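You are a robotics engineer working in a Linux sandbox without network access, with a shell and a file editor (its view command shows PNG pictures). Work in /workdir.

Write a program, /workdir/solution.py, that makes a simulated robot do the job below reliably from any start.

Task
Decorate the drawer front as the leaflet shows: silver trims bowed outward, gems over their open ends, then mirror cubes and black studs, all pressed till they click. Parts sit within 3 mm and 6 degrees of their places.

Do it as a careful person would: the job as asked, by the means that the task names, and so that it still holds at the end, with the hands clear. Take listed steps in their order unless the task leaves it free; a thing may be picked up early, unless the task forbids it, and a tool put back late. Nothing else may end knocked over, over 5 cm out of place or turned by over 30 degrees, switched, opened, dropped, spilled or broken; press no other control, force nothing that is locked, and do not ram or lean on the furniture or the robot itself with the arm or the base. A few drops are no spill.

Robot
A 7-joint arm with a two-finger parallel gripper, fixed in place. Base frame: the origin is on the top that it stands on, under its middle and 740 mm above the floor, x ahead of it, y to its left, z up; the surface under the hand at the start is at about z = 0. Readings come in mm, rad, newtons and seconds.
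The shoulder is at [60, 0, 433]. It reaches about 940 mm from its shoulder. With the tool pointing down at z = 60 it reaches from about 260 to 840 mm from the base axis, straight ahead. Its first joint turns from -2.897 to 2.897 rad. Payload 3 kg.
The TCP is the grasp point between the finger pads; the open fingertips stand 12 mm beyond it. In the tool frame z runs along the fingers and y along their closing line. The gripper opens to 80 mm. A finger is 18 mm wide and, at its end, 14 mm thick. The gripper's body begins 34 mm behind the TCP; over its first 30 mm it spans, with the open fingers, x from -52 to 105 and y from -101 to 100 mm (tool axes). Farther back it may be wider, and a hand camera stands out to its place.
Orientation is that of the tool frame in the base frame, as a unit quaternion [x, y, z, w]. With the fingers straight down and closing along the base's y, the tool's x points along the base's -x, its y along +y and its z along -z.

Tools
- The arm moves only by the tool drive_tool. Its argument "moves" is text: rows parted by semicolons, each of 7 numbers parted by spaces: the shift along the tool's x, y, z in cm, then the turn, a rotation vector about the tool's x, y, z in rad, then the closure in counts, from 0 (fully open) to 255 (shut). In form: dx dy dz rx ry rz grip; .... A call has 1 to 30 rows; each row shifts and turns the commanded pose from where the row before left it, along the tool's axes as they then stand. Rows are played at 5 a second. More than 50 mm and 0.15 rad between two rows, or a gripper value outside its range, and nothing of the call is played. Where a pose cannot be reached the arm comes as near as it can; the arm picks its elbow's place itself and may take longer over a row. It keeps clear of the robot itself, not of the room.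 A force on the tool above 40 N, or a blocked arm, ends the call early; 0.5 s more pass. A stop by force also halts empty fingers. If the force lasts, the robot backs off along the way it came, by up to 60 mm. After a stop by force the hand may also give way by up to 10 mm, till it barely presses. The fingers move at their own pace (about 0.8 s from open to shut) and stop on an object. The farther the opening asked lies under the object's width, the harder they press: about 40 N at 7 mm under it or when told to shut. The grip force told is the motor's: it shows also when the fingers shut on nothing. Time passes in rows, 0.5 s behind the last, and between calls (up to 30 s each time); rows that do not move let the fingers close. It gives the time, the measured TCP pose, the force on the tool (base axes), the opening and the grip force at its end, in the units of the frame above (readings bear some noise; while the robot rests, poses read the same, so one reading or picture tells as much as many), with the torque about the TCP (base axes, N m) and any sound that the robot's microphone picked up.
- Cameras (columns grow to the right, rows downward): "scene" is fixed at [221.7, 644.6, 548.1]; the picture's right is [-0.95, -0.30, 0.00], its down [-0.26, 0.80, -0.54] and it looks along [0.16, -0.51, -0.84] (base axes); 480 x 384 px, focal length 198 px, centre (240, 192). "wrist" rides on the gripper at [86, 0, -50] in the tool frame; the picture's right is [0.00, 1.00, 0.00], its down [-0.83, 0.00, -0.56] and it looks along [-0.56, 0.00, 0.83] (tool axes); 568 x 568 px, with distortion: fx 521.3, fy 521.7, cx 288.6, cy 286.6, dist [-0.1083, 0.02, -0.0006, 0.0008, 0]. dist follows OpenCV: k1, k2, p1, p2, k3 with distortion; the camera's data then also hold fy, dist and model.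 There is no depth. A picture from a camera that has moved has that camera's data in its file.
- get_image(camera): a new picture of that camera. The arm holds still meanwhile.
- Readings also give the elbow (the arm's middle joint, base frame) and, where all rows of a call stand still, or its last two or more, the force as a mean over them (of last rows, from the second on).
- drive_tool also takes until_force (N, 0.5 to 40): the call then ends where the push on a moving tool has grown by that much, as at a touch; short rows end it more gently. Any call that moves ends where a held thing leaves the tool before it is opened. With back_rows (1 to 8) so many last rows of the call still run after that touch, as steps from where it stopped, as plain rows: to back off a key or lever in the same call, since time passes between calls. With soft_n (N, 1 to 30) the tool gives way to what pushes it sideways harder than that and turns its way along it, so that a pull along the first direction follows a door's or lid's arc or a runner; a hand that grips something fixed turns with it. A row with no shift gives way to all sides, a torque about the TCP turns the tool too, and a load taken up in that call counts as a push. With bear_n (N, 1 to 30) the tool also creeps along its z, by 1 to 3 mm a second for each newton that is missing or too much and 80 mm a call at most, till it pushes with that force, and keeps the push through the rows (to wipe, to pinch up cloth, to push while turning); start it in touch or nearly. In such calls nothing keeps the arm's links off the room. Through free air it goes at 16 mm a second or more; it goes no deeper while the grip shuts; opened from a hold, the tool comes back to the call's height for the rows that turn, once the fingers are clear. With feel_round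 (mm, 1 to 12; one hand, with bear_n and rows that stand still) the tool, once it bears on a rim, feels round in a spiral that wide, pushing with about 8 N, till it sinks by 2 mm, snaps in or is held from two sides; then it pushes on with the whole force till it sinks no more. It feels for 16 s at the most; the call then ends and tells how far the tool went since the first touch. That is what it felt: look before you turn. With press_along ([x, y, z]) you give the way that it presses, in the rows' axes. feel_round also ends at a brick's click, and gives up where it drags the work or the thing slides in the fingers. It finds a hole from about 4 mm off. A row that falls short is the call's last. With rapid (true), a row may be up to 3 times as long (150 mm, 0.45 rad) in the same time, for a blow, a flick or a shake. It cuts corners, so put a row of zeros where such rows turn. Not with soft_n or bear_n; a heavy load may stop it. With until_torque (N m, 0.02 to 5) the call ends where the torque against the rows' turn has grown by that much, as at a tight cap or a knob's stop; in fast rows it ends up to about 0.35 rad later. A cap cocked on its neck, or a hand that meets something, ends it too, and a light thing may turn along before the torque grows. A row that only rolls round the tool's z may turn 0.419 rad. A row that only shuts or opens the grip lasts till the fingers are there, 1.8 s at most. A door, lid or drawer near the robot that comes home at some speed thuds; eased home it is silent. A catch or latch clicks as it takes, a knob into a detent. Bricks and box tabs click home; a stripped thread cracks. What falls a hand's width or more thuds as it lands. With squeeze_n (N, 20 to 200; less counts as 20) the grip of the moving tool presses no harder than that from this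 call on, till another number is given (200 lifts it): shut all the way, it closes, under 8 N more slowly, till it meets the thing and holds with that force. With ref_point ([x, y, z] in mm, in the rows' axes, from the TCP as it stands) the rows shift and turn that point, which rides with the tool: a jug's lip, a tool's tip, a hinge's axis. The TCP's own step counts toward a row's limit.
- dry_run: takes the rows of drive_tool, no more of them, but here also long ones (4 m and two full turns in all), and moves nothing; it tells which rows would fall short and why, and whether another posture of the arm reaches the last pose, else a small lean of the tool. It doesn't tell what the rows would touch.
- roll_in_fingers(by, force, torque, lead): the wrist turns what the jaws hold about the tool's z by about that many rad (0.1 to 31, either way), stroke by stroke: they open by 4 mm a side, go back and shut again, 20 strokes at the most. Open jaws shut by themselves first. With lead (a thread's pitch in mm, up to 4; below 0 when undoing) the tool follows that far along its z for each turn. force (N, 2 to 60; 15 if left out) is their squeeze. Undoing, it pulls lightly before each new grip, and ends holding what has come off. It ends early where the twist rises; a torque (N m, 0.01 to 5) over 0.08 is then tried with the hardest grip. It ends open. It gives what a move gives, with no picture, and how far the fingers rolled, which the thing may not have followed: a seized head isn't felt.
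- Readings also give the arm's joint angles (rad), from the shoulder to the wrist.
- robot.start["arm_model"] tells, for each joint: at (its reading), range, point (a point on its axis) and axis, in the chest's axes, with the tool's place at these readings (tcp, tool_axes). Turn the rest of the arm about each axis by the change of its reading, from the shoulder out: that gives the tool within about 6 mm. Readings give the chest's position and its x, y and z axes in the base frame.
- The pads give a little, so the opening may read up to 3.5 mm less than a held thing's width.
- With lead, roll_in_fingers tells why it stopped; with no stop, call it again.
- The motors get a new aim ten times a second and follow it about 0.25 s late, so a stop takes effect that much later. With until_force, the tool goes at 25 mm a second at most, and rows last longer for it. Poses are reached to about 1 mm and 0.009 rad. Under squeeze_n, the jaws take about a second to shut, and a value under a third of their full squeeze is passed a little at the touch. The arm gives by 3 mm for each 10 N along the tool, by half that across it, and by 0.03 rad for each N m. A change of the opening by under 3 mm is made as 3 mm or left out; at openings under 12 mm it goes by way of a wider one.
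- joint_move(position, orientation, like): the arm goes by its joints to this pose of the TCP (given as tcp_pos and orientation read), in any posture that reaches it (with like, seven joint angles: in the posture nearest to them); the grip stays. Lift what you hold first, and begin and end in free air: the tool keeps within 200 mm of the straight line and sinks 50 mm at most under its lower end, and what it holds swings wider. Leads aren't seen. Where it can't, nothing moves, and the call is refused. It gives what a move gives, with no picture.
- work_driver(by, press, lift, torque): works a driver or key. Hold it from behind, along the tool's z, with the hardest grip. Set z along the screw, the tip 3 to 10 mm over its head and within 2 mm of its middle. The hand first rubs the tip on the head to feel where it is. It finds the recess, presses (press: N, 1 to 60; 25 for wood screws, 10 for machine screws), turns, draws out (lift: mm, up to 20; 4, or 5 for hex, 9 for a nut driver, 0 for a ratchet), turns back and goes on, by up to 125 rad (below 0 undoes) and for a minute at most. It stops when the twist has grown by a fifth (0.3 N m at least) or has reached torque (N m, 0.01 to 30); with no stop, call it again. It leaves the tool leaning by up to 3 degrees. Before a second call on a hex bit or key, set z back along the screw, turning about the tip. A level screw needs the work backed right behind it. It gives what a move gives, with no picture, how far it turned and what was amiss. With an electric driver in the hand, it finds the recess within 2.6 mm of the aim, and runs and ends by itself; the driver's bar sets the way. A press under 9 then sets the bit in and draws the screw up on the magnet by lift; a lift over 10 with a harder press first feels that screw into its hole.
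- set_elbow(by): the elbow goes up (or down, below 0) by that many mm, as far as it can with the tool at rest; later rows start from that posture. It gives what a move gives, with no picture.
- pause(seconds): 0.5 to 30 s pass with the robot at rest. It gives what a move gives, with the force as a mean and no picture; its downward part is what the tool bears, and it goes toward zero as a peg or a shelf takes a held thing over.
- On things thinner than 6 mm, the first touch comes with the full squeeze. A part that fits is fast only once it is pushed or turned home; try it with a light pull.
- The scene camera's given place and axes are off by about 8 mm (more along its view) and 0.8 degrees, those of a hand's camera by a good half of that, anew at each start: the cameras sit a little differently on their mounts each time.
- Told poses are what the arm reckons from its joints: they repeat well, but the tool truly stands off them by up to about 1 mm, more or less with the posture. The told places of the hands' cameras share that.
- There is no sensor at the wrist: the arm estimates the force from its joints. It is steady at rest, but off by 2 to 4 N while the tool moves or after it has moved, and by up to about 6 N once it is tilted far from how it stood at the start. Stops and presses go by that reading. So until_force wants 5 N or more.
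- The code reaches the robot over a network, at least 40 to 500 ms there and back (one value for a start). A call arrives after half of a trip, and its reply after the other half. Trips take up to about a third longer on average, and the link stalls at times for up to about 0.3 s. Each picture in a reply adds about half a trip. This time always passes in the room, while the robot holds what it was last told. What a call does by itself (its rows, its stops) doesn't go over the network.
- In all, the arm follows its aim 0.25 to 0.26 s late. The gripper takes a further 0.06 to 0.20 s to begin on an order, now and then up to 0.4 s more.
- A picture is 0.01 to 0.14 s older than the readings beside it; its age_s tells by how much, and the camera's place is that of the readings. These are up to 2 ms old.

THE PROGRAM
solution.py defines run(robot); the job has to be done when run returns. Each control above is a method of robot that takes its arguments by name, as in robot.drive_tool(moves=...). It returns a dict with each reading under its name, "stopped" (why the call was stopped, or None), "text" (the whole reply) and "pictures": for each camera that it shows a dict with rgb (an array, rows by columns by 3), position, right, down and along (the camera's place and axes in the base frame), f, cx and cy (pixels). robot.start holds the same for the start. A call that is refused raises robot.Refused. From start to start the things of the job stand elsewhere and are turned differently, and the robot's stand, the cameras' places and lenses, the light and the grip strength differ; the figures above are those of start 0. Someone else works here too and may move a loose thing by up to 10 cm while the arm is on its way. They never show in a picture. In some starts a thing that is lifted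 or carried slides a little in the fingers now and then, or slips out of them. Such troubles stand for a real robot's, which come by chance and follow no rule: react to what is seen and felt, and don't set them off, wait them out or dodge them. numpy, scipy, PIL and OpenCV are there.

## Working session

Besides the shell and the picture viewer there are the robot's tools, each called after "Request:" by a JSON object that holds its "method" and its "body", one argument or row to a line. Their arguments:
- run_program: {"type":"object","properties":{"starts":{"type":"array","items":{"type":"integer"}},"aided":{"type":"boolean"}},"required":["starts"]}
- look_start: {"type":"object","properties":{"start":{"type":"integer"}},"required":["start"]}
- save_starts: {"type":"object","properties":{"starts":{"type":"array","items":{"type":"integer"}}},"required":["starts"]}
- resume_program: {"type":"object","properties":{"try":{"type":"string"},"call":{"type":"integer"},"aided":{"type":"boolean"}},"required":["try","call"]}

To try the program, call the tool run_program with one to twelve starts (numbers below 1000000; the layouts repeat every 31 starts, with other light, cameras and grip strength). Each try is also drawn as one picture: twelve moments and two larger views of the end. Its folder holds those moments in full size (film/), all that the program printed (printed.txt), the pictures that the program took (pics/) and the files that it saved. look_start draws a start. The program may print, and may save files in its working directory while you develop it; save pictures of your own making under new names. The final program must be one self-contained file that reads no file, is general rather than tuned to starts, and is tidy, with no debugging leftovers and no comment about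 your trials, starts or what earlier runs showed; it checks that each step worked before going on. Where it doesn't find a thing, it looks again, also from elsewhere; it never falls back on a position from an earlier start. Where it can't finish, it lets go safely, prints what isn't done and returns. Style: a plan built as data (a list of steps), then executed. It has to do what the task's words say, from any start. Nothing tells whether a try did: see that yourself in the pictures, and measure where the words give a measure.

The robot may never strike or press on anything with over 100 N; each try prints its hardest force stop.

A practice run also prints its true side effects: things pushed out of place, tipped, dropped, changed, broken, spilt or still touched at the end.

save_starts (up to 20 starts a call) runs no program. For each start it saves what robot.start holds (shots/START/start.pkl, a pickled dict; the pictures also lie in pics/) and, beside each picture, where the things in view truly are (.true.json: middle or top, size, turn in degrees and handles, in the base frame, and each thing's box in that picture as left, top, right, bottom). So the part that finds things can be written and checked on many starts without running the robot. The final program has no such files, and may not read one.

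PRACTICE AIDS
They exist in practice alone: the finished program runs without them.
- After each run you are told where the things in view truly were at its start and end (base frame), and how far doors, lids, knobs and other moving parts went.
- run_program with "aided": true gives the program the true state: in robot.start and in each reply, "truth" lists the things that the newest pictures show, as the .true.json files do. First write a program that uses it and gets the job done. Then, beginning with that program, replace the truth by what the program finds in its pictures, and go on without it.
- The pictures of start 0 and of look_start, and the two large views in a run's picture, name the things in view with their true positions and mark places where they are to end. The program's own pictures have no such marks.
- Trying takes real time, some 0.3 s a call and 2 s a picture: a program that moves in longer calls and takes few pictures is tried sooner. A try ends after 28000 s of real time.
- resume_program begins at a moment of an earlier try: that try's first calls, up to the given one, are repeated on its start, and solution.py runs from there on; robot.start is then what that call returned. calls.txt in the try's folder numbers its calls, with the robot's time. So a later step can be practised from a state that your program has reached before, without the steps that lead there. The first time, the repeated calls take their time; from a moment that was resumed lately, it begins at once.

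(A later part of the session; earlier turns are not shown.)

```bash
cd /workdir; cat dev/fit0.py; echo -----; cat dev/rect0.py; echo ----; cat dev/cam.py; echo ----; cat dev/mont.py; echo; cat runs/008_start7/printed.txt | head -150
```

```text
import sys,glob; sys.path.insert(0,'/workdir/dev')
from core0 import *
from cam import load
from scipy.optimize import least_squares
from scipy.ndimage import map_coordinates, gaussian_filter
def proj(d,P,c):
    R=np.stack([d['right'],d['down'],d['along']],1)
    Q=((P-d['position'])@R-c[:3])@Rot.from_rotvec(c[3:6]/100).as_matrix()
    x,y=Q[...,0]/Q[...,2],Q[...,1]/Q[...,2]; k1,k2,p1,p2,_=d['dist']; r=x*x+y*y; g=1+k1*r+k2*r*r
    s=1+(c[6]/100 if len(c)>6 else 0)
    return np.stack([d['cx']+s*d['f']*(x*g+2*p1*x*y+p2*(r+2*x*x)),d['cy']+s*d['fy']*(y*g+p1*(r+2*y*y)+2*p2*x*y)],-1)
def ring(r,z,n=24,a0=0):
    a=np.arange(n)*2*np.pi/n+a0; return np.stack([r*np.cos(a),r*np.sin(a),z+0*a],1)
names='xm xo yo r rt zc sx sy s st szc gx gy gr grt gzc gzt px pr prt pzc pzt z0 zt'.split()
g0=np.array([178,170,38,11,9.3,35,13,26,4.6,3.4,35,160,66,4,2.5,35,38,80,3,1,35,38,28,38.])
def solids(g):
    G=dict(zip(names,g)); out=[]; z0=G['z0']
    rp=np.vstack([ring(G['r'],z0),ring(G['r'],G['zc']),ring(G['rt'],G['zt'])])
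    sp=np.vstack([ring(G['s']*2**.5,z0,4,np.pi/4),ring(G['s']*2**.5,G['szc'],4,np.pi/4),ring(G['st']*2**.5,G['zt'],4,np.pi/4)])
    gp=np.vstack([ring(G['gr'],z0),ring(G['gr'],G['gzc']),ring(G['grt'],G['gzt'])])
    pp=np.vstack([ring(G['pr'],z0),ring(G['pr'],G['pzc']),ring(G['prt'],G['pzt'])])
    for s in(1,-1):
        out+=[(rp+[s*G['xm'],0,0],0),(rp+[s*G['xo'],G['yo'],0],0),(rp+[s*G['xo'],-G['yo'],0],0),(sp+[s*G['sx'],0,0],0),(sp+[0,s*G['sy'],0],0),(pp+[s*G['px'],0,0],1)]
        out+=[(gp+[s*G['gx'],G['gy'],0],2),(gp+[s*G['gx'],-G['gy'],0],2)]
    return out
def feats(d):
    im=d['rgb'].astype(float); w=im[im.sum(2)>np.percentile(im.sum(2),70)]; w=np.median(w,0); im=im/w*w.mean()
    return [gaussian_filter(f,.7) for f in (im[...,0]-im[...,2],-im.mean(2)*.5,np.sqrt(im.mean(2))*10)]
def match(d,F,V,c,rng):
    uv=proj(d,V,c)
    if uv.min()<8 or uv.max()>560 or ((uv[:,1]>430)&(abs(uv[:,0]-284)>170)).any(): return None
    h=cv2.convexHull(uv.astype(np.float32),returnPoints=False)[:,0]; h2=np.roll(h,-1)
    e=uv[h2]-uv[h]; l=np.linalg.norm(e,axis=1); cum=np.r_[0,np.cumsum(l)]
    s=np.arange(0,cum[-1],3.); i=np.searchsorted(cum,s,'right')-1; t=(s-cum[i])/l[i]
    n=np.stack([e[i,1],-e[i,0]],1)/l[i,None]; p=uv[h[i]]+t[:,None]*e[i]
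    n*=np.sign(dot(n,p-uv.mean(0)))[:,None]
    o=np.arange(-rng,rng+.01,.5); S=p[:,None]+o[None,:,None]*n[:,None]
    v=map_coordinates(F,[S[...,1],S[...,0]],order=1); gr=-np.gradient(v,axis=1)*2
    k=np.clip(gr.argmax(1),1,len(o)-2); a=np.arange(len(k)); y0,y1,y2=gr[a,k-1],gr[a,k],gr[a,k+1]
    off=o[k]+.5*np.clip(.5*(y0-y2)/(y0-2*y1+y2-1e-9),-1,1); ok=y1>5
    return h[i][ok],h2[i][ok],t[ok],n[ok],(p+off[:,None]*n)[ok]
if __name__=='__main__':
    ds=[load(f) for f in sorted(glob.glob('runs/007_start7/pics/*wrist.png'))[1:14]]
    FS=[feats(d) for d in ds]
    x=np.r_[np.zeros(7),260,295,-90,g0]
    def world(x):
        T=frame(*x[7:10]); return [(V@T[:3,:3].T+T[:3,3],k) for V,k in solids(x[10:])]
    for it,rng in enumerate((14,10,6,4,3,2.5,2.5)):
        W=world(x); M=[(j,i,match(d,FS[j][k],V,x[:7],rng)) for j,d in enumerate(ds) for i,(V,k) in enumerate(W) if it>1 or k<2]; M=[m for m in M if m[2] is not None]
        def res(x):
            W=world(x); r=[]
            for j,i,(a,b,t,n,p) in M:
                V=W[i][0]; r.append(dot(proj(ds[j],V[a]+t[:,None]*(V[b]-V[a]),x[:7])-p,n))
            return np.concatenate(r+[(x[10:]-g0)*(20 if it<1 else .3),[x[6]*(100 if it<6 else 0)]])
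        s=least_squares(res,x,loss='soft_l1',f_scale=.7,max_nfev=12); x=s.x
        print(rng,'med',np.median(abs(s.fun)),'cam',x[:7],'pose',x[7:10])
        if it>=5: print(dict(zip(names,x[10:].round(2).tolist())))
    np.save('dev/cal7.npy',x)
    # per-picture mean residual
    W=world(x); ims=[]
    for j,d in enumerate(ds):
        im=cv2.resize(d['rgb'][:,:,::-1],None,fx=2,fy=2,interpolation=cv2.INTER_CUBIC); A=[];B=[]
        for jj,i,(a,b,t,n,p) in M:
            if jj==j:
                V=W[i][0]; uv=proj(d,V[a]+t[:,None]*(V[b]-V[a]),x[:7]); A.append(n);B.append(dot(p-uv,n))
                for u in uv: cv2.circle(im,tuple(((u+.25)*2).round().astype(int)),1,(0,0,255),-1)
        print(j,np.linalg.lstsq(np.vstack(A),np.concatenate(B))[0]); ims.append(im[200:900,200:900])
    cv2.imwrite('dev/a.png',np.hstack([ims[3],ims[11]]))
-----
import sys,glob; sys.path.insert(0,'/workdir/dev')
from fit0 import *
x=np.load('dev/cal7.npy'); c=x[:7]
def rect(n,cx,cy,yaw,z,hw,hh,res):
    d=load(f'runs/007_start7/pics/{n:03d}_wrist.png')
    u,v=np.meshgrid(np.arange(-hw,hw,res),-np.arange(-hh,hh,res))
    T=frame(cx+.75,cy-.43,yaw); P=np.stack([u,v,0*u+z],-1)@T[:3,:3].T+T[:3,3]
    uv=proj(d,P,c).astype(np.float32)
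    im=cv2.remap(d['rgb'][:,:,::-1],uv[...,0],uv[...,1],cv2.INTER_CUBIC)
    im=(255*(im/255.)**.7).astype(np.uint8)
    for a in np.arange(-60,61,10):
        for b in np.arange(-60,61,10):
            cv2.circle(im,(int(round((a+hw)/res)),int(round((hh-b)/res))),2 if a or b else 4,(0,0,255),-1)
    return im
A=np.hstack([rect(n,234,595,-94,33.5,28,56,.125) for n in(34,37,39,42)])
B=np.hstack([rect(44,394,296,-140,35,28,28,.125),rect(47,394,296,-140,35,28,28,.125),rect(49,394,296,-140,35,28,28,.125),rect(56,414,357,43,34,28,28,.125)])
cv2.imwrite('dev/a.png',np.vstack([A,B]))
----
import numpy as np, cv2, json
def load(path):
    d=json.load(open(path[:-4]+'.json')); d={k:(np.array(v) if isinstance(v,list) else v) for k,v in d.items()}
    d['rgb']=cv2.imread(path)[:,:,::-1].copy(); return d
def K(d): return np.array([[d['f'],0,d['cx']],[0,d.get('fy',d['f']),d['cy']],[0,0,1]])
def ray(d,u,v):
    n=cv2.undistortPoints(np.array([[[u,v]]],float),K(d),np.array(d.get('dist',[0]*5),float))[0,0]
    return d['right']*n[0]+d['down']*n[1]+d['along']
def hit(d,u,v,z):
    r=ray(d,u,v); return d['position']+r*(z-d['position'][2])/r[2]
def tri(obs):
    A=np.zeros((3,3));b=np.zeros(3)
    for d,u,v in obs:
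        r=ray(d,u,v);r/=np.linalg.norm(r);M=np.eye(3)-np.outer(r,r);A+=M;b+=M@d['position']
    return np.linalg.solve(A,b)
----
import sys,cv2,numpy as np
# usage: mont.py out cols scale rot files...
out,cols,sc,rot=sys.argv[1],int(sys.argv[2]),float(sys.argv[3]),int(sys.argv[4])
ims=[]
for f in sys.argv[5:]:
    im=cv2.imread(f)
    if rot: im=im[::-1,::-1].copy()
    im=cv2.resize(im,None,fx=sc,fy=sc,interpolation=cv2.INTER_CUBIC if sc>1 else cv2.INTER_AREA)
    cv2.putText(im,f.split('/')[-1][:-4],(4,16),0,0.5,(0,0,255),1)
    ims.append(im)
h=max(i.shape[0] for i in ims);w=max(i.shape[1] for i in ims)
ims=[cv2.copyMakeBorder(i,0,h-i.shape[0],0,w-i.shape[1],0) for i in ims]
while len(ims)%cols: ims.append(np.zeros_like(ims[0]))
cv2.imwrite(out,np.vstack([np.hstack(ims[i:i+cols]) for i in range(0,len(ims),cols)]))

swing [234.23 587.09 102.  ] dt 2.5 dq [-0.01 -0.    0.01  0.   -0.01 -0.    0.01] err [ 0.07 -0.59  0.2 ] [ 0.12  0.23 -0.13] None
open t 4.3 [233.4, 587.2, 102.4] F [1.2, -2.4, -0.7] T [0.37, 0.14, 0.18] w 42.8 0.0 ['mean force: [1.24, -1.96, -0.41]']
down t 5.9 [234.1, 587.5, 27.3] F [1.1, -1.6, -0.7] T [0.11, 0.21, 0.01] w 42.8 0.0 []
shut t 7.2 [234.0, 587.1, 27.1] F [1.2, -1.3, -0.5] T [0.08, 0.2, -0.04] w 27.9 27.1 ['mean force: [1.14, -1.53, -0.49]']
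lift t 9.2 [234.2, 586.8, 96.6] F [-0.1, -1.4, -1.4] T [0.06, 0.07, -0.14] w 27.9 27.9 []
bad path 42.5034720680281 89.81199712868437 64.67948096972879
over t 9.2 [234.2, 586.8, 96.6] F [-0.1, -1.4, -1.4] T [0.06, 0.07, -0.14] w 27.9 27.9 []
near t 15.2 [261.1, 116.5, 61.1] F [0.6, -1.0, -1.2] T [0.0, 0.15, -0.01] w 27.9 28.3 []
push 12.9 t 16.6 [260.7, 115.9, 57.9] F [0.8, -1.0, 0.1] T [0.08, 0.16, 0.05] w 27.9 28.0 []
push 10.0 t 17.9 [261.2, 116.1, 55.0] F [0.7, -1.8, 2.8] T [0.19, 0.11, 0.24] w 27.9 28.3 []
push 9.1 t 19.3 [261.1, 116.3, 54.1] F [0.1, -0.6, 3.0] T [0.16, 0.03, 0.15] w 27.9 27.6 []
push 6.2 t 20.7 [261.8, 116.9, 51.2] F [1.5, 1.0, 9.3] T [0.25, 0.39, 0.28] w 27.9 27.5 []
push 4.1 t 22.1 [261.8, 116.7, 49.1] F [2.3, -0.3, 11.2] T [0.11, 0.38, 0.22] w 27.9 28.5 []
push 3.9 t 23.4 [261.5, 116.4, 48.9] F [0.0, -3.2, 21.9] T [0.17, 0.24, 0.37] w 27.9 28.2 []
push 3.3 t 24.8 [261.2, 115.8, 48.3] F [-1.3, -5.2, 29.8] T [0.23, -0.15, 0.53] w 27.9 28.4 []
bear -3.1 t 27.3 [259.4, 115.3, 41.9] F [-5.5, -4.3, 29.6] T [0.21, 0.19, 0.48] w 28.2 27.8 ['mean force: [-3.03, -4.45, 23.87]']
release t 29.9 [259.3, 115.3, 41.8] F [0.8, -1.6, 0.1] T [0.22, 0.18, 0.03] w 35.0 0.1 ['mean force: [0.45, -1.35, 0.5]']
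up t 31.9 [261.6, 115.6, 94.5] F [0.9, -1.1, -1.1] T [0.24, 0.11, -0.03] w 35.0 0.2 []
[{'name': 'bowed trim', 'centre': [259.0, 122.0, 38.0], 'size': [42.0, 100.0, 24.0], 'yaw': -92.0, 'tilt': 0, 'foot_top_z': [26.0, 50.0]}, {'name': 'bowed trim', 'centre': [236.0, -5.0, 22.0], 'size': [42.0, 100.0, 24.0], 'yaw': -86.0, 'tilt': 0, 'foot_top_z': [10.0, 34.0]}, {'name': 'gem plug', 'centre': [394.0, 296.0, 25.0], 'size': [40.0, 38.0, 31.0], 'yaw': -140.0, 'tilt': 0, 'foot_top_z': [10.0, 41.0]}, {'name': 'gem plug', 'centre': [335.0, 715.0, 25.0], 'size': [40.0, 38.0, 31.0], 'yaw': -2.0, 'tilt': 0, 'foot_top_z': [10.0, 41.0]}, {'name': 'gem plug', 'centre': [398.0, -9.0, 25.0], 'size': [40.0, 38.0, 31.0], 'yaw': -146.0, 'tilt': 0, 'foot_top_z': [10.0, 41.0]}, {'name': 'gem plug', 'centre': [371.0, -112.0, 25.0], 'size': [40.0, 38.0, 31.0], 'yaw': -111.0, 'tilt': 0, 'foot_top_z': [10.0, 41.0]}, {'name': 'mirror cube', 'centre': [416.0, 529.0, 22.0], 'size': [24.0, 24.0, 24.0], 'yaw': 152.0, 'tilt': 0, 'foot_top_z': [10.0, 35.0]}, {'name': 'mirror cube', 'centre': [414.0, 357.0, 22.0], 'size': [24.0, 24.0, 24.0], 'yaw': 43.0, 'tilt': 0, 'foot_top_z': [10.0, 35.0]}, {'name': 'mirror cube', 'centre': [429.0, 162.0, 22.0], 'size': [24.0, 24.0, 24.0], 'yaw': 140.0, 'tilt': 0, 'foot_top_z': [10.0, 35.0]}, {'name': 'mirror cube', 'centre': [410.0, 105.0, 22.0], 'size': [24.0, 24.0, 24.0], 'yaw': -83.0, 'tilt': 0, 'foot_top_z': [10.0, 35.0]}, {'name': 'black gem stud', 'centre': [251.0, 664.0, 19.0], 'size': [20.0, 20.0, 18.0], 'yaw': 39.0, 'tilt': 0, 'foot_top_z': [10.0, 28.0]}, {'name': 'drawer front', 'centre': [260.0, 295.0, 24.0], 'size': [450.0, 161.0, 28.0], 'yaw': -90.0, 'tilt': 0, 'foot_top_z': [10.0, 38.0]}, {'name': 'leaflet', 'centre': [577.0, 295.0, 133.0], 'size': [420.0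, 193.0, 265.0], 'yaw': -90.0, 'tilt': 0, 'foot_top_z': [0.0, 265.0]}]
swing [398.63 298.89 110.  ] dt 2.9 dq [ 0.   -0.   -0.   -0.    0.    0.01 -0.  ] err [-0.03  0.71  0.8 ] [-0.13  0.19  0.21] None
open t 36.4 [398.5, 299.2, 110.4] F [-0.2, -1.5, -1.0] T [0.11, 0.04, 0.05] w 56.1 0.0 ['mean force: [-0.04, -1.4, -1.1]']
down t 37.9 [398.5, 299.0, 34.5] F [2.4, -1.3, 1.2] T [0.1, 0.18, 0.13] w 56.1 0.1 []
shut t 39.6 [398.1, 298.8, 34.6] F [1.8, -1.2, 0.4] T [0.05, 0.16, 0.06] w 38.8 28.2 ['mean force: [1.9, -1.26, 1.14]']
lift t 41.6 [398.3, 298.2, 104.7] F [2.1, 1.0, -1.2] T [-0.04, 0.19, -0.02] w 38.8 28.4 []
swing [331.05 131.77 108.  ] dt 2.2 dq [-0.   -0.    0.01  0.    0.04  0.   -0.03] err [-0.15  0.23  0.4 ] [-0.11  0.    0.11] None
over t 43.8 [330.9, 132.0, 108.4] F [0.9, -1.5, -0.1] T [0.14, 0.14, 0.04] w 38.8 27.6 []
near t 45.4 [331.1, 132.1, 68.0] F [1.1, -0.8, 1.8] T [0.19, 0.08, 0.08] w 38.8 28.1 []
push 12.1 t 46.8 [331.3, 132.0, 65.1] F [1.0, -1.4, 1.7] T [0.23, 0.09, 0.05] w 38.8 27.8 []
push 9.0 t 48.1 [330.9, 132.1, 62.0] F [-0.7, -1.2, 2.4] T [0.18, 0.02, -0.02] w 38.8 27.6 []
push 7.2 t 49.5 [331.5, 132.3, 60.2] F [-2.6, 1.0, 4.1] T [0.26, 0.03, 0.04] w 38.8 28.0 []
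push 3.6 t 50.9 [330.9, 132.4, 56.6] F [-1.2, 3.1, 0.7] T [0.1, 0.01, 0.14] w 38.8 27.5 []
push 0.1 t 52.2 [331.0, 132.5, 53.1] F [-0.4, -0.6, -0.3] T [0.22, 0.11, 0.19] w 38.8 28.3 []
push -1.4 t 53.6 [330.9, 132.5, 51.6] F [-0.4, -1.4, 5.7] T [0.23, 0.06, 0.11] w 38.8 27.5 []
push -3.0 t 55.0 [330.7, 132.5, 50.0] F [-2.4, 0.1, 11.1] T [0.26, -0.04, 0.06] w 38.8 28.0 ['heard: snap']
bear -5.9 t 57.4 [331.0, 132.3, 47.1] F [-1.9, -1.4, 25.5] T [0.16, 0.2, -0.05] w 38.8 27.8 ['mean force: [-3.1, -1.34, 24.48]']
release t 60.0 [331.0, 132.2, 46.9] F [0.5, -0.2, 0.6] T [0.02, 0.09, -0.11] w 47.9 0.0 ['mean force: [0.42, -0.26, 0.85]']
up t 61.3 [330.8, 131.6, 98.9] F [1.6, -0.2, -0.9] T [0.16, 0.15, -0.01] w 47.9 0.1 []
[{'name': 'bowed trim', 'centre': [260.0, 122.0, 38.0], 'size': [42.0, 100.0, 24.0], 'yaw': -92.0, 'tilt': 0, 'foot_top_z': [26.0, 50.0]}, {'name': 'bowed trim', 'centre': [236.0, -5.0, 22.0], 'size': [42.0, 100.0, 24.0], 'yaw': -86.0, 'tilt': 0, 'foot_top_z': [10.0, 34.0]}, {'name': 'gem plug', 'centre': [327.0, 135.0, 41.0], 'size': [40.0, 38.0, 31.0], 'yaw': 151.0, 'tilt': 0, 'foot_top_z': [26.0, 57.0]}, {'name': 'gem plug', 'centre': [335.0, 715.0, 25.0], 'size': [40.0, 38.0, 31.0], 'yaw': -2.0, 'tilt': 0, 'foot_top_z': [10.0, 41.0]}, {'name': 'gem plug', 'centre': [398.0, -9.0, 25.0], 'size': [40.0, 38.0, 31.0], 'yaw': -146.0, 'tilt': 0, 'foot_top_z': [10.0, 41.0]}, {'name': 'gem plug', 'centre': [371.0, -112.0, 25.0], 'size': [40.0, 38.0, 31.0], 'yaw': -111.0, 'tilt': 0, 'foot_top_z': [10.0, 41.0]}, {'name': 'mirror cube', 'centre': [416.0, 529.0, 22.0], 'size': [24.0, 24.0, 24.0], 'yaw': 152.0, 'tilt': 0, 'foot_top_z': [10.0, 35.0]}, {'name': 'mirror cube', 'centre': [414.0, 357.0, 22.0], 'size': [24.0, 24.0, 24.0], 'yaw': 43.0, 'tilt': 0, 'foot_top_z':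 [10.0, 35.0]}, {'name': 'mirror cube', 'centre': [429.0, 162.0, 22.0], 'size': [24.0, 24.0, 24.0], 'yaw': 140.0, 'tilt': 0, 'foot_top_z': [10.0, 35.0]}, {'name': 'mirror cube', 'centre': [410.0, 105.0, 22.0], 'size': [24.0, 24.0, 24.0], 'yaw': -83.0, 'tilt': 0, 'foot_top_z': [10.0, 35.0]}, {'name': 'black gem stud', 'centre': [251.0, 664.0, 19.0], 'size': [20.0, 20.0, 18.0], 'yaw': 39.0, 'tilt': 0, 'foot_top_z': [10.0, 28.0]}, {'name': 'drawer front', 'centre': [261.0, 295.0, 24.0], 'size': [450.0, 161.0, 28.0], 'yaw': -90.0, 'tilt': 0, 'foot_top_z': [10.0, 38.0]}, {'name': 'leaflet', 'centre': [577.0, 295.0, 133.0], 'size': [420.0, 193.0, 265.0], 'yaw': -90.0, 'tilt': 0, 'foot_top_z': [0.0, 265.0]}]
swing [414.75 356.57 109.  ] dt 4.3 dq [-0.03  0.    0.02 -0.   -0.04  0.    0.03] err [ 0.05  0.13 -0.3 ] [-0.11  0.05 -0.03] None
open t 67.2 [414.8, 356.8, 108.6] F [0.2, -2.7, -1.1] T [0.3, 0.07, -0.1] w 40.8 0.0 ['mean force: [0.16, -2.84, -1.0]']
down t 68.8 [414.8, 356.5, 33.2] F [0.6, -0.6, 1.7] T [0.07, 0.1, 0.01] w 40.8 0.1 []
shut t 70.1 [414.6, 356.3, 33.3] F [0.8, -0.5, 1.8] T [0.05, 0.1, 0.0] w 24.1 28.2 ['mean force: [0.84, -0.55, 1.81]']
lift t 72.1 [414.6, 356.3, 103.9] F [1.0, -0.8, -2.4] T [0.1, 0.12, -0.11] w 24.1 27.8 []
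swing [260.75 307.27 107.  ] dt 2.2 dq [-0.01  0.    0.    0.   -0.02 -0.    0.01] err [ 0.25 -0.27 -0.1 ] [ 0.16 -0.    0.  ] None
over t 74.3 [261.0, 307.0, 106.9] F [2.5, 0.0, -1.2] T [0.11, 0.4, 0.04] w 24.1 28.2 []
near t 75.9 [261.0, 307.2, 66.8] F [1.1, -1.8, 0.6] T [0.22, 0.22, 0.13] w 24.1 27.5 []
push 12.0 t 77.2 [261.0, 307.0, 64.0] F [1.1, -0.5, 0.7] T [0.13, 0.16, 0.13] w 24.1 28.5 []
push 8.8 t 78.6 [260.9, 306.6, 60.8] F [0.8, -1.2, 0.7] T [0.08, 0.23, 0.15] w 24.1 28.1 []
push 6.2 t 80.0 [260.9, 306.6, 58.2] F [-0.5, -1.4, 0.7] T [0.16, 0.03, 0.17] w 24.1 27.7 []
push 3.0 t 81.4 [260.8, 306.7, 55.0] F [0.6, -0.7, 0.9] T [0.03, 0.17, 0.14] w 24.1 28.0 []
push -0.4 t 82.7 [260.8, 306.8, 51.6] F [0.2, 0.4, 0.9] T [0.03, 0.13, 0.22] w 24.1 28.3 []
push -1.4 t 84.1 [260.9, 306.9, 50.6] F [-0.1, -0.2, 3.7] T [0.03, 0.07, 0.27] w 24.1 28.0 []
push -1.6 t 85.5 [260.9, 306.9, 50.4] F [-1.6, -2.4, 12.8] T [0.0, 0.09, 0.26] w 24.1 28.0 []
bear -3.0 t 87.0 [260.5, 306.6, 49.0] F [-1.2, -0.8, 0.9] T [0.24, 0.37, 0.06] w 24.1 27.7 ['mean force: [-3.22, -5.04, 22.74]', 'stops so far: 1, the hardest at 40 N', 'stopped in row 4: the force on the tool passed its limit at 40 N (the readings are from after the stop); the commanded pose is now the measured one']
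release t 88.5 [260.4, 306.5, 48.9] F [0.4, -0.8, -1.0] T [0.25, 0.1, 0.06] w 33.0 0.1 ['mean force: [0.17, -0.92, -0.99]', 'heard: snap', 'stops so far: 1, the hardest at 40 N']
up t 89.9 [260.4, 306.3, 108.9] F [-0.2, -0.7, -2.0] T [0.15, 0.05, 0.02] w 33.0 0.0 ['stops so far: 1, the hardest at 40 N']
[{'name': 'bowed trim', 'centre': [260.0, 122.0, 38.0], 'size': [42.0, 100.0, 24.0], 'yaw': -92.0, 'tilt': 0, 'foot_top_z': [26.0, 50.0]}, {'name': 'bowed trim', 'centre': [236.0, -5.0, 22.0], 'size': [42.0, 100.0, 24.0], 'yaw': -86.0, 'tilt': 0, 'foot_top_z': [10.0, 34.0]}, {'name': 'gem plug', 'centre': [326.0, 135.0, 41.0], 'size': [40.0, 38.0, 31.0], 'yaw': 151.0, 'tilt': 0, 'foot_top_z': [26.0, 57.0]}, {'name': 'gem plug', 'centre': [335.0, 715.0, 25.0], 'size': [40.0, 38.0, 31.0], 'yaw': -2.0, 'tilt': 0, 'foot_top_z': [10.0, 41.0]}, {'name': 'gem plug', 'centre': [398.0, -9.0, 25.0], 'size': [40.0, 38.0, 31.0], 'yaw': -146.0, 'tilt': 0, 'foot_top_z': [10.0, 41.0]}, {'name': 'gem plug', 'centre': [371.0, -112.0, 25.0], 'size': [40.0, 38.0, 31.0], 'yaw': -111.0, 'tilt': 0, 'foot_top_z': [10.0, 41.0]}, {'name': 'mirror cube', 'centre': [416.0, 529.0, 22.0], 'size': [24.0, 24.0, 24.0], 'yaw': 152.0, 'tilt': 0, 'foot_top_z': [10.0, 35.0]}, {'name': 'mirror cube', 'centre': [260.0, 308.0, 38.0], 'size': [24.0, 24.0, 24.0], 'yaw': 0.0, 'tilt': 0, 'foot_top_z': [26.0, 51.0]}, {'name': 'mirror cube', 'centre': [429.0, 162.0, 22.0], 'size': [24.0, 24.0, 24.0], 'yaw': 140.0, 'tilt': 0, 'foot_top_z': [10.0, 35.0]}, {'name': 'mirror cube', 'centre': [410.0, 105.0, 22.0], 'size': [24.0, 24.0, 24.0], 'yaw': -83.0, 'tilt': 0, 'foot_top_z': [10.0, 35.0]}, {'name': 'black gem stud', 'centre': [251.0, 664.0, 19.0], 'size': [20.0, 20.0, 18.0], 'yaw': 39.0, 'tilt': 0, 'foot_top_z': [10.0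, 28.0]}, {'name': 'drawer front', 'centre': [260.0, 295.0, 24.0], 'size': [450.0, 161.0, 28.0], 'yaw': -90.0, 'tilt': 0, 'foot_top_z': [10.0, 38.0]}, {'name': 'leaflet', 'centre': [577.0, 295.0, 133.0], 'size': [420.0, 193.0, 265.0], 'yaw': -90.0, 'tilt': 0, 'foot_top_z': [0.0, 265.0]}]
swing [251.75 663.57  99.5 ] dt 3.8 dq [-0.  0.  0. -0. -0.  0.  0.] err [-0.25  0.13  0.2 ] [-0.07  0.09 -0.11] None
open t 95.1 [251.7, 663.6, 99.7] F [2.3, -3.6, -0.9] T [0.33, 0.32, 0.1] w 36.0 0.1 ['mean force: [2.34, -3.46, -0.85]', 'stops so far: 1, the hardest at 40 N']
down t 96.7 [251.8, 663.6, 23.8] F [1.2, -1.7, 1.7] T [0.18, 0.14, 0.11] w 36.0 0.1 ['stops so far: 1, the hardest at 40 N']
shut t 98.1 [251.9, 663.4, 23.8] F [1.5, -1.7, 2.0] T [0.2, 0.16, 0.09] w 18.4 28.1 ['mean force: [1.56, -1.61, 2.1]', 'stops so far: 1, the hardest at 40 N']
lift t 100.0 [251.9, 663.5, 94.4] F [2.0, -0.2, -0.6] T [0.01, 0.26, -0.08] w 18.4 28.7 ['stops so far: 1, the hardest at 40 N']
swing [260.75 374.57  97.5 ] dt 2.7 dq [-0.01 -0.    0.01  0.   -0.02  0.    0.02] err [-0.15 -0.17  0.6 ] [-0.07  0.09 -0.11] None
over t 102.7 [260.6, 374.4, 98.1] F [-0.1, -0.4, -1.3] T [0.12, 0.23, 0.07] w 18.4 27.8 ['stops so far: 1, the hardest at 40 N']
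near t 104.2 [260.2, 374.4, 57.4] F [1.7, -2.0, 1.6] T [0.21, 0.29, 0.23] w 18.4 28.2 ['stops so far: 1, the hardest at 40 N']
push 12.2 t 105.6 [260.9, 375.1, 54.7] F [2.3, -2.1, 1.3] T [0.24, 0.27, 0.08] w 18.4 28.4 ['stops so far: 1, the hardest at 40 N']
push 9.1 t 107.0 [260.8, 374.7, 51.6] F [2.1, -2.6, 0.2] T [0.36, 0.26, 0.14] w 18.4 27.4 ['stops so far: 1, the hardest at 40 N']
push 5.7 t 108.3 [260.4, 374.7, 48.2] F [1.5, -1.1, 1.0] T [0.25, 0.19, 0.22] w 18.4 28.1 ['stops so far: 1, the hardest at 40 N']
push 3.6 t 109.7 [260.5, 375.0, 46.1] F [0.3, 0.2, 2.0] T [0.09, 0.03, 0.19] w 18.0 28.2 ['stops so far: 1, the hardest at 40 N']
push 0.1 t 111.1 [260.6, 375.0, 42.6] F [0.1, -1.0, 0.9] T [0.01, 0.06, 0.17] w 18.0 28.4 ['stops so far: 1, the hardest at 40 N']
push -1.8 t 112.5 [260.6, 375.0, 40.7] F [-1.9, -0.5, 4.5] T [0.12, 0.18, 0.14] w 18.0 27.7 ['stops so far: 1, the hardest at 40 N']
push -2.0 t 113.8 [260.7, 375.2, 40.5] F [-3.2, -2.9, 12.5] T [0.12, 0.26, 0.15] w 18.0 27.6 ['stops so far: 1, the hardest at 40 N']
bear -3.2 t 116.2 [260.6, 375.4, 39.3] F [-5.0, -5.6, 27.4] T [-0.09, 0.28, 0.1] w 18.0 28.1 ['mean force: [-4.88, -5.98, 26.29]', 'heard: snap', 'stops so far: 1, the hardest at 40 N']
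release t 119.2 [260.4, 375.2, 39.4] F [0.1, 0.6, 0.3] T [0.06, 0.08, 0.09] w 27.9 0.0 ['mean force: [0.57, 0.59, 0.39]', 'stops so far: 1, the hardest at 40 N']
up t 120.6 [260.9, 374.7, 89.6] F [0.9, -1.2, -1.2] T [0.21, 0.14, 0.02] w 27.9 0.1 ['stops so far: 1, the hardest at 40 N']
[{'name': 'bowed trim', 'centre': [260.0, 121.0, 38.0], 'size': [42.0, 100.0, 24.0], 'yaw': -92.0, 'tilt': 0, 'foot_top_z': [26.0, 50.0]}, {'name': 'bowed trim', 'centre': [236.0, -5.0, 22.0], 'size': [42.0, 100.0, 24.0], 'yaw': -86.0, 'tilt': 0, 'foot_top_z': [10.0, 34.0]}, {'name': 'gem plug', 'centre': [327.0, 134.0, 41.0], 'size': [40.0, 38.0, 31.0], 'yaw': 151.0, 'tilt': 0, 'foot_top_z': [26.0, 57.0]}, {'name': 'gem plug', 'centre': [335.0, 715.0, 25.0], 'size': [40.0, 38.0, 31.0], 'yaw': -2.0, 'tilt': 0, 'foot_top_z': [10.0, 41.0]}, {'name': 'gem plug', 'centre': [398.0, -9.0, 25.0], 'size': [40.0, 38.0, 31.0], 'yaw': -146.0, 'tilt': 0, 'foot_top_z': [10.0, 41.0]}, {'name': 'gem plug', 'centre': [371.0, -112.0, 25.0], 'size': [40.0, 38.0, 31.0], 'yaw': -111.0, 'tilt': 0, 'foot_top_z': [10.0, 41.0]}, {'name': 'mirror cube', 'centre': [416.0, 529.0, 22.0], 'size': [24.0, 24.0, 24.0], 'yaw': 152.0, 'tilt': 0, 'foot_top_z': [10.0, 35.0]}, {'name': 'mirror cube', 'centre': [261.0, 307.0, 38.0], 'size': [24.0, 24.0, 24.0], 'yaw': 0.0, 'tilt': 0, 'foot_top_z': [26.0, 51.0]}, {'name': 'mirror cube', 'centre': [429.0, 162.0, 22.0], 'size': [24.0, 24.0, 24.0], 'yaw': 140.0, 'tilt': 0, 'foot_top_z': [10.0, 35.0]}, {'name': 'mirror cube', 'centre': [410.0, 105.0, 22.0], 'size': [24.0, 24.0, 24.0], 'yaw': -83.0, 'tilt': 0, 'foot_top_z': [10.0, 35.0]}, {'name': 'black gem stud', 'centre': [261.0, 374.0, 35.0], 'size': [20.0, 20.0, 18.0], 'yaw': 46.0, 'tilt': 0, 'foot_top_z': [26.0, 44.0]}, {'name':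 'drawer front', 'centre': [261.0, 294.0, 24.0], 'size': [450.0, 161.0, 28.0], 'yaw': -90.0, 'tilt': 0, 'foot_top_z': [10.0, 38.0]}, {'name': 'leaflet', 'centre': [577.0, 295.0, 133.0], 'size': [420.0, 193.0, 265.0], 'yaw': -90.0, 'tilt': 0, 'foot_top_z': [0.0, 265.0]}]
```

View /workdir/dev/sheet0.png

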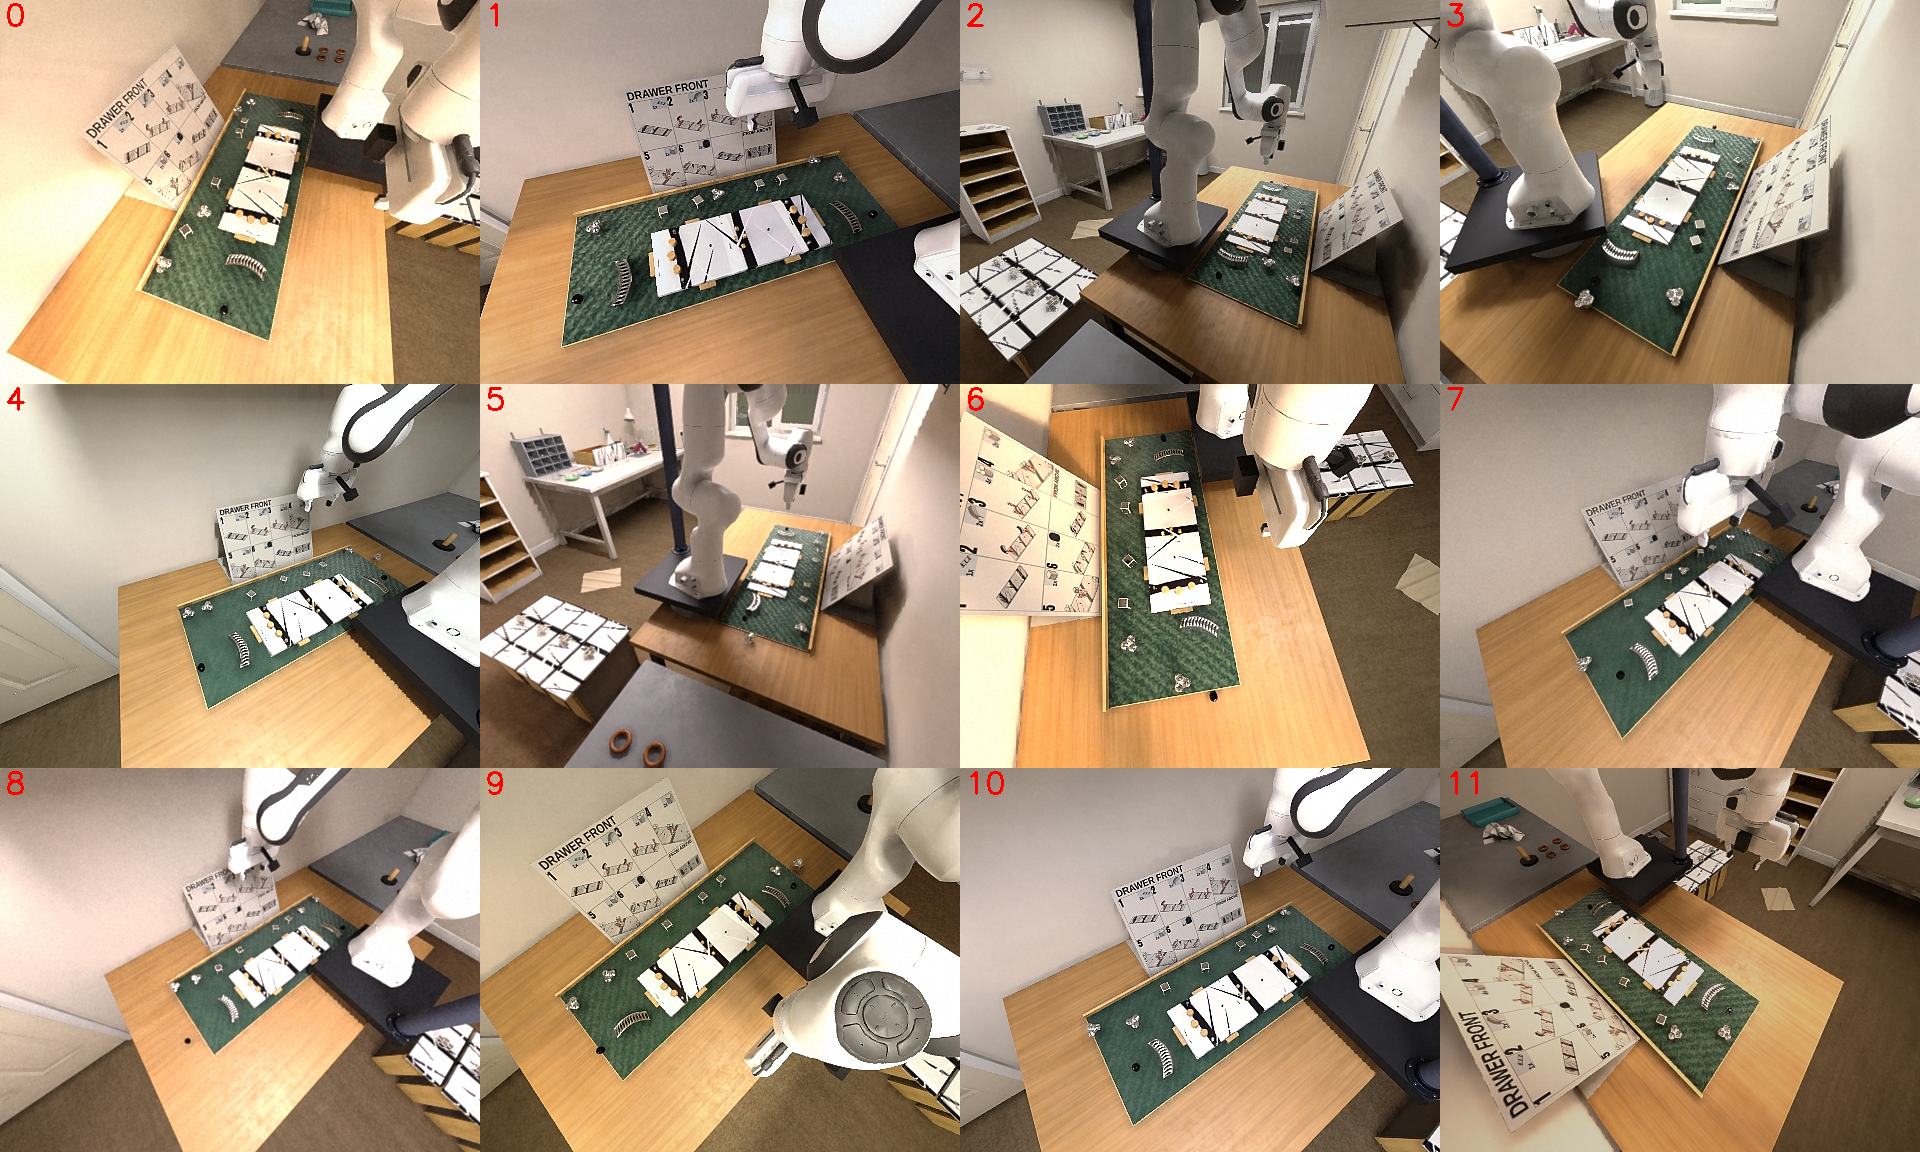

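```bash
cd /workdir; python dev/sheet.py 2>&1 | head -80; ls runs/004_start1/pics runs/007_start7/pics | head -200
```

```text
0 tcp [59.6, 400.1, 291.2] [0.0, 1.0, 0.0, 0.0] scene [221.7 644.6 548.1] 198.3 (384, 480, 3) wr 521.3 (568, 568, 3)
     bowed trim [([234.0, 545.0, 22.0], -94.0), ([236.0, -55.0, 22.0], -86.0)] [42.0, 100.0, 24.0]
     gem plug [([390.0, 444.0, 25.0], -95.0), ([430.0, 607.0, 25.0], -61.0), ([449.0, -26.0, 25.0], 123.0), ([410.0, -94.0, 25.0], 3.0)] [40.0, 38.0, 31.0]
     mirror cube [([420.0, 510.0, 22.0], -121.0), ([401.0, 335.0, 22.0], 90.0), ([402.0, 92.0, 22.0], 95.0), ([401.0, 30.0, 22.0], 85.0)] [24.0, 24.0, 24.0]
     black gem stud [([255.0, 654.0, 19.0], 57.0)] [20.0, 20.0, 18.0]
     drawer front [([260.0, 245.0, 24.0], -90.0)] [450.0, 161.0, 28.0]
     green project board [([305.0, 245.0, 13.0], -90.0)] [870.0, 330.0, 26.0]
1 tcp [386.9, 291.9, 279.5] [0.0, 1.0, 0.0, 0.0] scene [ 55.9 498.2 548.4] 214.6 (384, 480, 3) wr 521.3 (568, 568, 3)
     bowed trim [([234.0, 695.0, 22.0], -94.0), ([236.0, 95.0, 22.0], -86.0)] [42.0, 100.0, 24.0]
     gem plug [([406.0, 417.0, 25.0], -124.0), ([398.0, 768.0, 25.0], -177.0), ([354.0, 34.0, 25.0], -62.0), ([446.0, 71.0, 25.0], -42.0)] [40.0, 38.0, 31.0]
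     mirror cube [([399.0, 579.0, 22.0], -178.0), ([404.0, 475.0, 22.0], 110.0), ([410.0, 280.0, 22.0], -88.0), ([410.0, 205.0, 22.0], -83.0)] [24.0, 24.0, 24.0]
     black gem stud [([227.0, 801.0, 19.0], -93.0), ([225.0, 10.0, 19.0], -90.0)] [20.0, 20.0, 18.0]
     leaflet [([577.0, 395.0, 133.0], -90.0)] [420.0, 193.0, 265.0]
     green project board [([305.0, 395.0, 13.0], -90.0)] [870.0, 330.0, 26.0]
     drawer front [([260.0, 395.0, 24.0], -90.0)] [450.0, 161.0, 28.0]
2 tcp [237.4, 430.0, 267.6] [0.0, 1.0, 0.0, 0.0] scene [ 395.6 -491.7  552.2] 218.2 (384, 480, 3) wr 521.3 (568, 568, 3)
     bowed trim [([234.0, 645.0, 22.0], -94.0), ([236.0, 45.0, 22.0], -86.0)] [42.0, 100.0, 24.0]
     gem plug [([398.0, 466.0, 25.0], -112.0), ([297.0, 734.0, 25.0], -143.0), ([352.0, 76.0, 25.0], 126.0), ([431.0, 36.0, 25.0], -83.0)] [40.0, 38.0, 31.0]
     mirror cube [([408.0, 553.0, 22.0], 23.0), ([399.0, 408.0, 22.0], 82.0), ([410.0, 230.0, 22.0], -88.0), ([398.0, 166.0, 22.0], -88.0)] [24.0, 24.0, 24.0]
     black gem stud [([225.0, -40.0, 19.0], -90.0)] [20.0, 20.0, 18.0]
     drawer front [([260.0, 345.0, 24.0], -90.0)] [450.0, 161.0, 28.0]
     green project board [([305.0, 345.0, 13.0], -90.0)] [870.0, 330.0, 26.0]
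     leaflet [([581.0, 336.0, 133.0], -91.0)] [420.0, 193.0, 265.0]
3 tcp [373.0, 261.9, 262.9] [0.001, 1.0, 0.0, 0.0] scene [ 222.4 -493.   549.5] 217.3 (384, 480, 3) wr 521.3 (568, 568, 3)
     bowed trim [([586.0, 254.0, 22.0], -139.0), ([163.0, -170.0, 22.0], -131.0)] [42.0, 100.0, 24.0]
     gem plug [([564.0, -57.0, 25.0], 41.0), ([787.0, 164.0, 25.0], -144.0), ([266.0, -324.0, 25.0], -132.0), ([75.0, -267.0, 25.0], 56.0)] [40.0, 38.0, 31.0]
     mirror cube [([653.0, 68.0, 22.0], -164.0), ([580.0, 0.0, 22.0], -138.0), ([397.0, -161.0, 22.0], -105.0), ([366.0, -207.0, 22.0], 89.0)] [24.0, 24.0, 24.0]
     black gem stud [([696.0, 368.0, 9.0], 165.0), ([95.0, -223.0, 19.0], -135.0)] [20.0, 20.0, 18.0]
     drawer front [([392.0, 25.0, 24.0], -135.0)] [450.0, 161.0, 28.0]
     green project board [([424.0, -7.0, 13.0], -135.0)] [870.0, 330.0, 26.0]
4 tcp [465.2, 136.8, 290.6] [0.0, 1.0, 0.0, 0.0] scene [ 56.5 646.8 549.4] 178.8 (384, 480, 3) wr 521.3 (568, 568, 3)
     bowed trim [([234.0, 545.0, 22.0], -94.0), ([236.0, -55.0, 22.0], -86.0)] [42.0, 100.0, 24.0]
     gem plug [([415.0, 583.0, 25.0], 66.0), ([414.0, 649.0, 25.0], -33.0), ([347.0, -233.0, 13.0], -7.0), ([430.0, -138.0, 25.0], -106.0)] [40.0, 38.0, 31.0]
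     mirror cube [([398.0, 420.0, 22.0], 110.0), ([412.0, 264.0, 22.0], 128.0), ([394.0, 161.0, 22.0], -42.0), ([410.0, 55.0, 22.0], -83.0)] [24.0, 24.0, 24.0]
     black gem stud [([238.0, 664.0, 19.0], -72.0)] [20.0, 20.0, 18.0]
     leaflet [([577.0, 245.0, 133.0], -90.0)] [420.0, 193.0, 265.0]
     green project board [([305.0, 245.0, 13.0], -90.0)] [870.0, 330.0, 26.0]
     drawer front [([260.0, 245.0, 24.0], -90.0)] [450.0, 161.0, 28.0]
5 tcp [255.4, 448.1, 288.5] [0.0, 1.0, -0.001, 0.0] scene [ 396.8 -642.5  710.4] 246.3 (384, 480, 3) wr 521.3 (568, 568, 3)
     bowed trim [([234.0, 645.0, 22.0], -94.0), ([235.0, 42.0, 22.0], 4.0)] [42.0, 100.0, 24.0]
     gem plug [([413.0, 611.0, 25.0], 81.0), ([425.0, 739.0, 25.0], 139.0), ([422.0, -17.0, 25.0], -66.0), ([268.0, -119.0, 18.0], -150.0)] [40.0, 38.0, 31.0]
     mirror cube [([430.0, 534.0, 22.0], -165.0), ([422.0, 437.0, 22.0], 154.0), ([410.0, 230.0, 22.0], -88.0), ([410.0, 135.0, 22.0], -26.0)] [24.0, 24.0, 24.0]
     black gem stud [([225.0, -40.0, 19.0], -90.0)] [20.0, 20.0, 18.0]
     drawer front [([260.0, 345.0, 24.0], -90.0)] [450.0, 161.0, 28.0]
     green project board [([305.0, 345.0, 13.0], -90.0)] [870.0, 330.0, 26.0]
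     leaflet [([580.0, 335.0, 133.0], -90.0)] [420.0, 193.0, 265.0]
6 tcp [88.2, 457.5, 271.4] [0.0, 1.0, 0.0, 0.0] scene [219.6 647.  547.9] 192.4 (384, 480, 3) wr 521.3 (568, 568, 3)
     bowed trim [([216.0, 624.0, 22.0], -113.0), ([236.0, 45.0, 22.0], -86.0)] [42.0, 100.0, 24.0]
     gem plug [([397.0, 638.0, 25.0], -23.0), ([278.0, 746.0, 25.0], -97.0), ([415.0, 40.0, 25.0], -78.0), ([361.0, -30.0, 25.0], -43.0)] [40.0, 38.0, 31.0]
     mirror cube [([410.0, 535.0, 22.0], -98.0), ([391.0, 414.0, 22.0], -51.0), ([392.0, 230.0, 22.0], -11.0), ([405.0, 127.0, 22.0], 126.0)] [24.0, 24.0, 24.0]
     black gem stud [([211.0, 793.0, 9.0], -54.0), ([247.0, -52.0, 19.0], 51.0)] [20.0, 20.0, 18.0]
     drawer front [([260.0, 345.0, 24.0], -90.0)] [450.0, 161.0, 28.0]
     green project board [([305.0, 345.0, 13.0], -90.0)] [870.0, 330.0, 26.0]
7 tcp [222.0, 374.4, 342.6] [-0.001, 1.0, 0.0, 0.0] scene [ 55.1 645.1 549.2] 183.9 (384, 480, 3) wr 521.3 (568, 568, 3)
     bowed trim [([234.0, 595.0, 22.0], -94.0), ([236.0, -5.0, 22.0], -86.0)] [42.0, 100.0, 24.0]
     gem plug [([394.0, 296.0, 25.0], -140.0), ([335.0, 715.0, 25.0], -2.0), ([398.0, -9.0, 25.0], -146.0), ([371.0, -112.0, 25.0], -111.0)] [40.0, 38.0, 31.0]
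     mirror cube [([416.0, 529.0, 22.0], 152.0), ([414.0, 357.0, 22.0], 43.0), ([429.0, 162.0, 22.0], 140.0), ([410.0, 105.0, 22.0], -83.0)] [24.0, 24.0, 24.0]
     black gem stud [([251.0, 664.0, 19.0], 39.0)] [20.0, 20.0, 18.0]
     drawer front [([260.0, 295.0, 24.0], -90.0)] [450.0, 161.0, 28.0]
     green project board [([305.0, 295.0, 13.0], -90.0)] [870.0, 330.0, 26.0]
     leaflet [([577.0, 295.0, 133.0], -90.0)] [420.0, 193.0, 265.0]
8 tcp [517.4, 213.3, 287.2] [0.0, 1.0, 0.0, 0.0] scene [ 54.2 646.7 707.9] 181.1 (384, 480, 3) wr 521.3 (568, 568, 3)
     bowed trim [([234.0, 545.0, 22.0], -94.0), ([236.0, -55.0, 22.0], -86.0)] [42.0, 100.0, 24.0]
     gem plug [([407.0, 577.0, 25.0], 1.0), ([428.0, 661.0, 25.0], 0.0), ([415.0, -162.0, 25.0], -131.0), ([406.0, -38.0, 25.0], -110.0)] [40.0, 38.0, 31.0]
     mirror cube [([393.0, 483.0, 22.0], 164.0), ([410.0, 360.0, 22.0], -93.0), ([408.0, 145.0, 22.0], 54.0), ([410.0, 55.0, 22.0], -83.0)] [24.0, 24.0, 24.0]
     black gem stud [([235.0, 725.0, 9.0], 2.0)] [20.0, 20.0, 18.0]
     leaflet [([577.0, 245.0, 133.0], -90.0)] [420.0, 193.0, 265.0]
     green project board [([305.0, 245.0, 13.0], -90.0)] [870.0, 330.0, 26.0]
     drawer front [([260.0, 245.0, 24.0], -90.0)] [450.0, 161.0, 28.0]
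9 tcp [-22.5, 394.5, 250.3] [0.0, 1.0, 0.0, 0.0] scene [ 52.2 497.8 707.9] 225.1 (384, 480, 3) wr 521.3 (568, 568, 3)
     bowed trim [([245.0, 660.0, 22.0], -14.0), ([236.0, 45.0, 22.0], -86.0)] [42.0, 100.0, 24.0]
     gem plug [([406.0, 626.0, 25.0], 105.0), ([406.0, 750.0, 25.0], 50.0), ([307.0, -34.0, 25.0], 8.0), ([273.0, -124.0, 13.0], 11.0)] [40.0, 38.0, 31.0]
     mirror cube [([410.0, 535.0, 22.0], -98.0), ([413.0, 386.0, 22.0], 86.0), ([410.0, 230.0, 22.0], -88.0), ([417.0, 137.0, 22.0], 93.0)] [24.0, 24.0, 24.0]
     black gem stud [([248.0, 774.0, 19.0], -119.0), ([225.0, -40.0, 19.0], -90.0)] [20.0, 20.0, 18.0]
     drawer front [([260.0, 345.0, 24.0], -90.0)] [450.0, 161.0, 28.0]
     green project board [([305.0, 345.0, 13.0], -90.0)] [870.0, 330.0, 26.0]
10 tcp [441.9, 141.0, 292.1] [0.0, 1.0, 0.0, 0.0] scene [ 54.9 646.6 708.3] 246.1 (384, 480, 3) wr 521.3 (568, 568, 3)
     bowed trim [([234.0, 645.0, 22.0], -94.0), ([236.0, 45.0, 22.0], -86.0)] [42.0, 100.0, 24.0]
     gem plug [([364.0, 663.0, 25.0], 32.0), ([408.0, 770.0, 25.0], 112.0), ([399.0, 93.0, 25.0], -152.0), ([432.0, -15.0, 25.0], -61.0)] [40.0, 38.0, 31.0]
     mirror cube [([410.0, 535.0, 22.0], -98.0), ([404.0, 388.0, 22.0], -26.0), ([410.0, 230.0, 22.0], -88.0), ([410.0, 155.0, 22.0], -83.0)] [24.0, 24.0, 24.0]
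runs/004_start1/pics:
000_scene.json
000_scene.png
000_wrist.json
000_wrist.png
002_wrist.json
002_wrist.png
004_wrist.json
004_wrist.png
007_wrist.json
007_wrist.png
009_wrist.json
009_wrist.png
011_wrist.json
011_wrist.png
014_wrist.json
014_wrist.png
016_wrist.json
016_wrist.png
019_wrist.json
019_wrist.png
022_wrist.json
022_wrist.png
024_wrist.json
024_wrist.png
026_wrist.json
026_wrist.png
029_wrist.json
029_wrist.png
031_wrist.json
031_wrist.png
033_wrist.json
033_wrist.png
035_wrist.json
035_wrist.png
038_wrist.json
038_wrist.png
040_wrist.json
040_wrist.png
042_wrist.json
042_wrist.png

runs/007_start7/pics:
000_scene.json
000_scene.png
000_wrist.json
000_wrist.png
002_wrist.json
002_wrist.png
004_wrist.json
004_wrist.png
007_wrist.json
007_wrist.png
009_wrist.json
009_wrist.png
012_wrist.json
012_wrist.png
014_wrist.json
014_wrist.png
016_wrist.json
016_wrist.png
019_wrist.json
019_wrist.png
021_wrist.json
021_wrist.png
024_wrist.json
024_wrist.png
026_wrist.json
026_wrist.png
029_wrist.json
029_wrist.png
032_wrist.json
032_wrist.png
034_wrist.json
034_wrist.png
037_wrist.json
037_wrist.png
039_wrist.json
039_wrist.png
042_wrist.json
042_wrist.png
044_wrist.json
044_wrist.png
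047_wrist.json
047_wrist.png
049_wrist.json
049_wrist.png
052_wrist.json
052_wrist.png
056_wrist.json
056_wrist.png
058_wrist.json
058_wrist.png
062_wrist.json
062_wrist.png
065_wrist.json
065_wrist.png
```

```bash
cd /workdir; P=runs/007_start7/pics; python dev/mont.py dev/a.png 4 0.85 0 $P/002_wrist.png $P/009_wrist.png $P/019_wrist.png $P/029_wrist.png $P/034_wrist.png $P/039_wrist.png $P/044_wrist.png $P/049_wrist.png $P/056_wrist.png $P/058_wrist.png $P/062_wrist.png $P/065_wrist.png; P=runs/008_start7/pics; ls $P | grep png | tr '\n' ' '
```

```text
000_scene.png 000_wrist.png 002_wrist.png 007_wrist.png 009_wrist.png 022_wrist.png 025_wrist.png 026_wrist.png 029_wrist.png 034_wrist.png 038_wrist.png 050_wrist.png 054_wrist.png 055_wrist.png 057_wrist.png 062_wrist.png 066_wrist.png 078_wrist.png 081_wrist.png 082_wrist.png 085_wrist.png 090_wrist.png 094_wrist.png 106_wrist.png 109_wrist.png 110_wrist.png 
```

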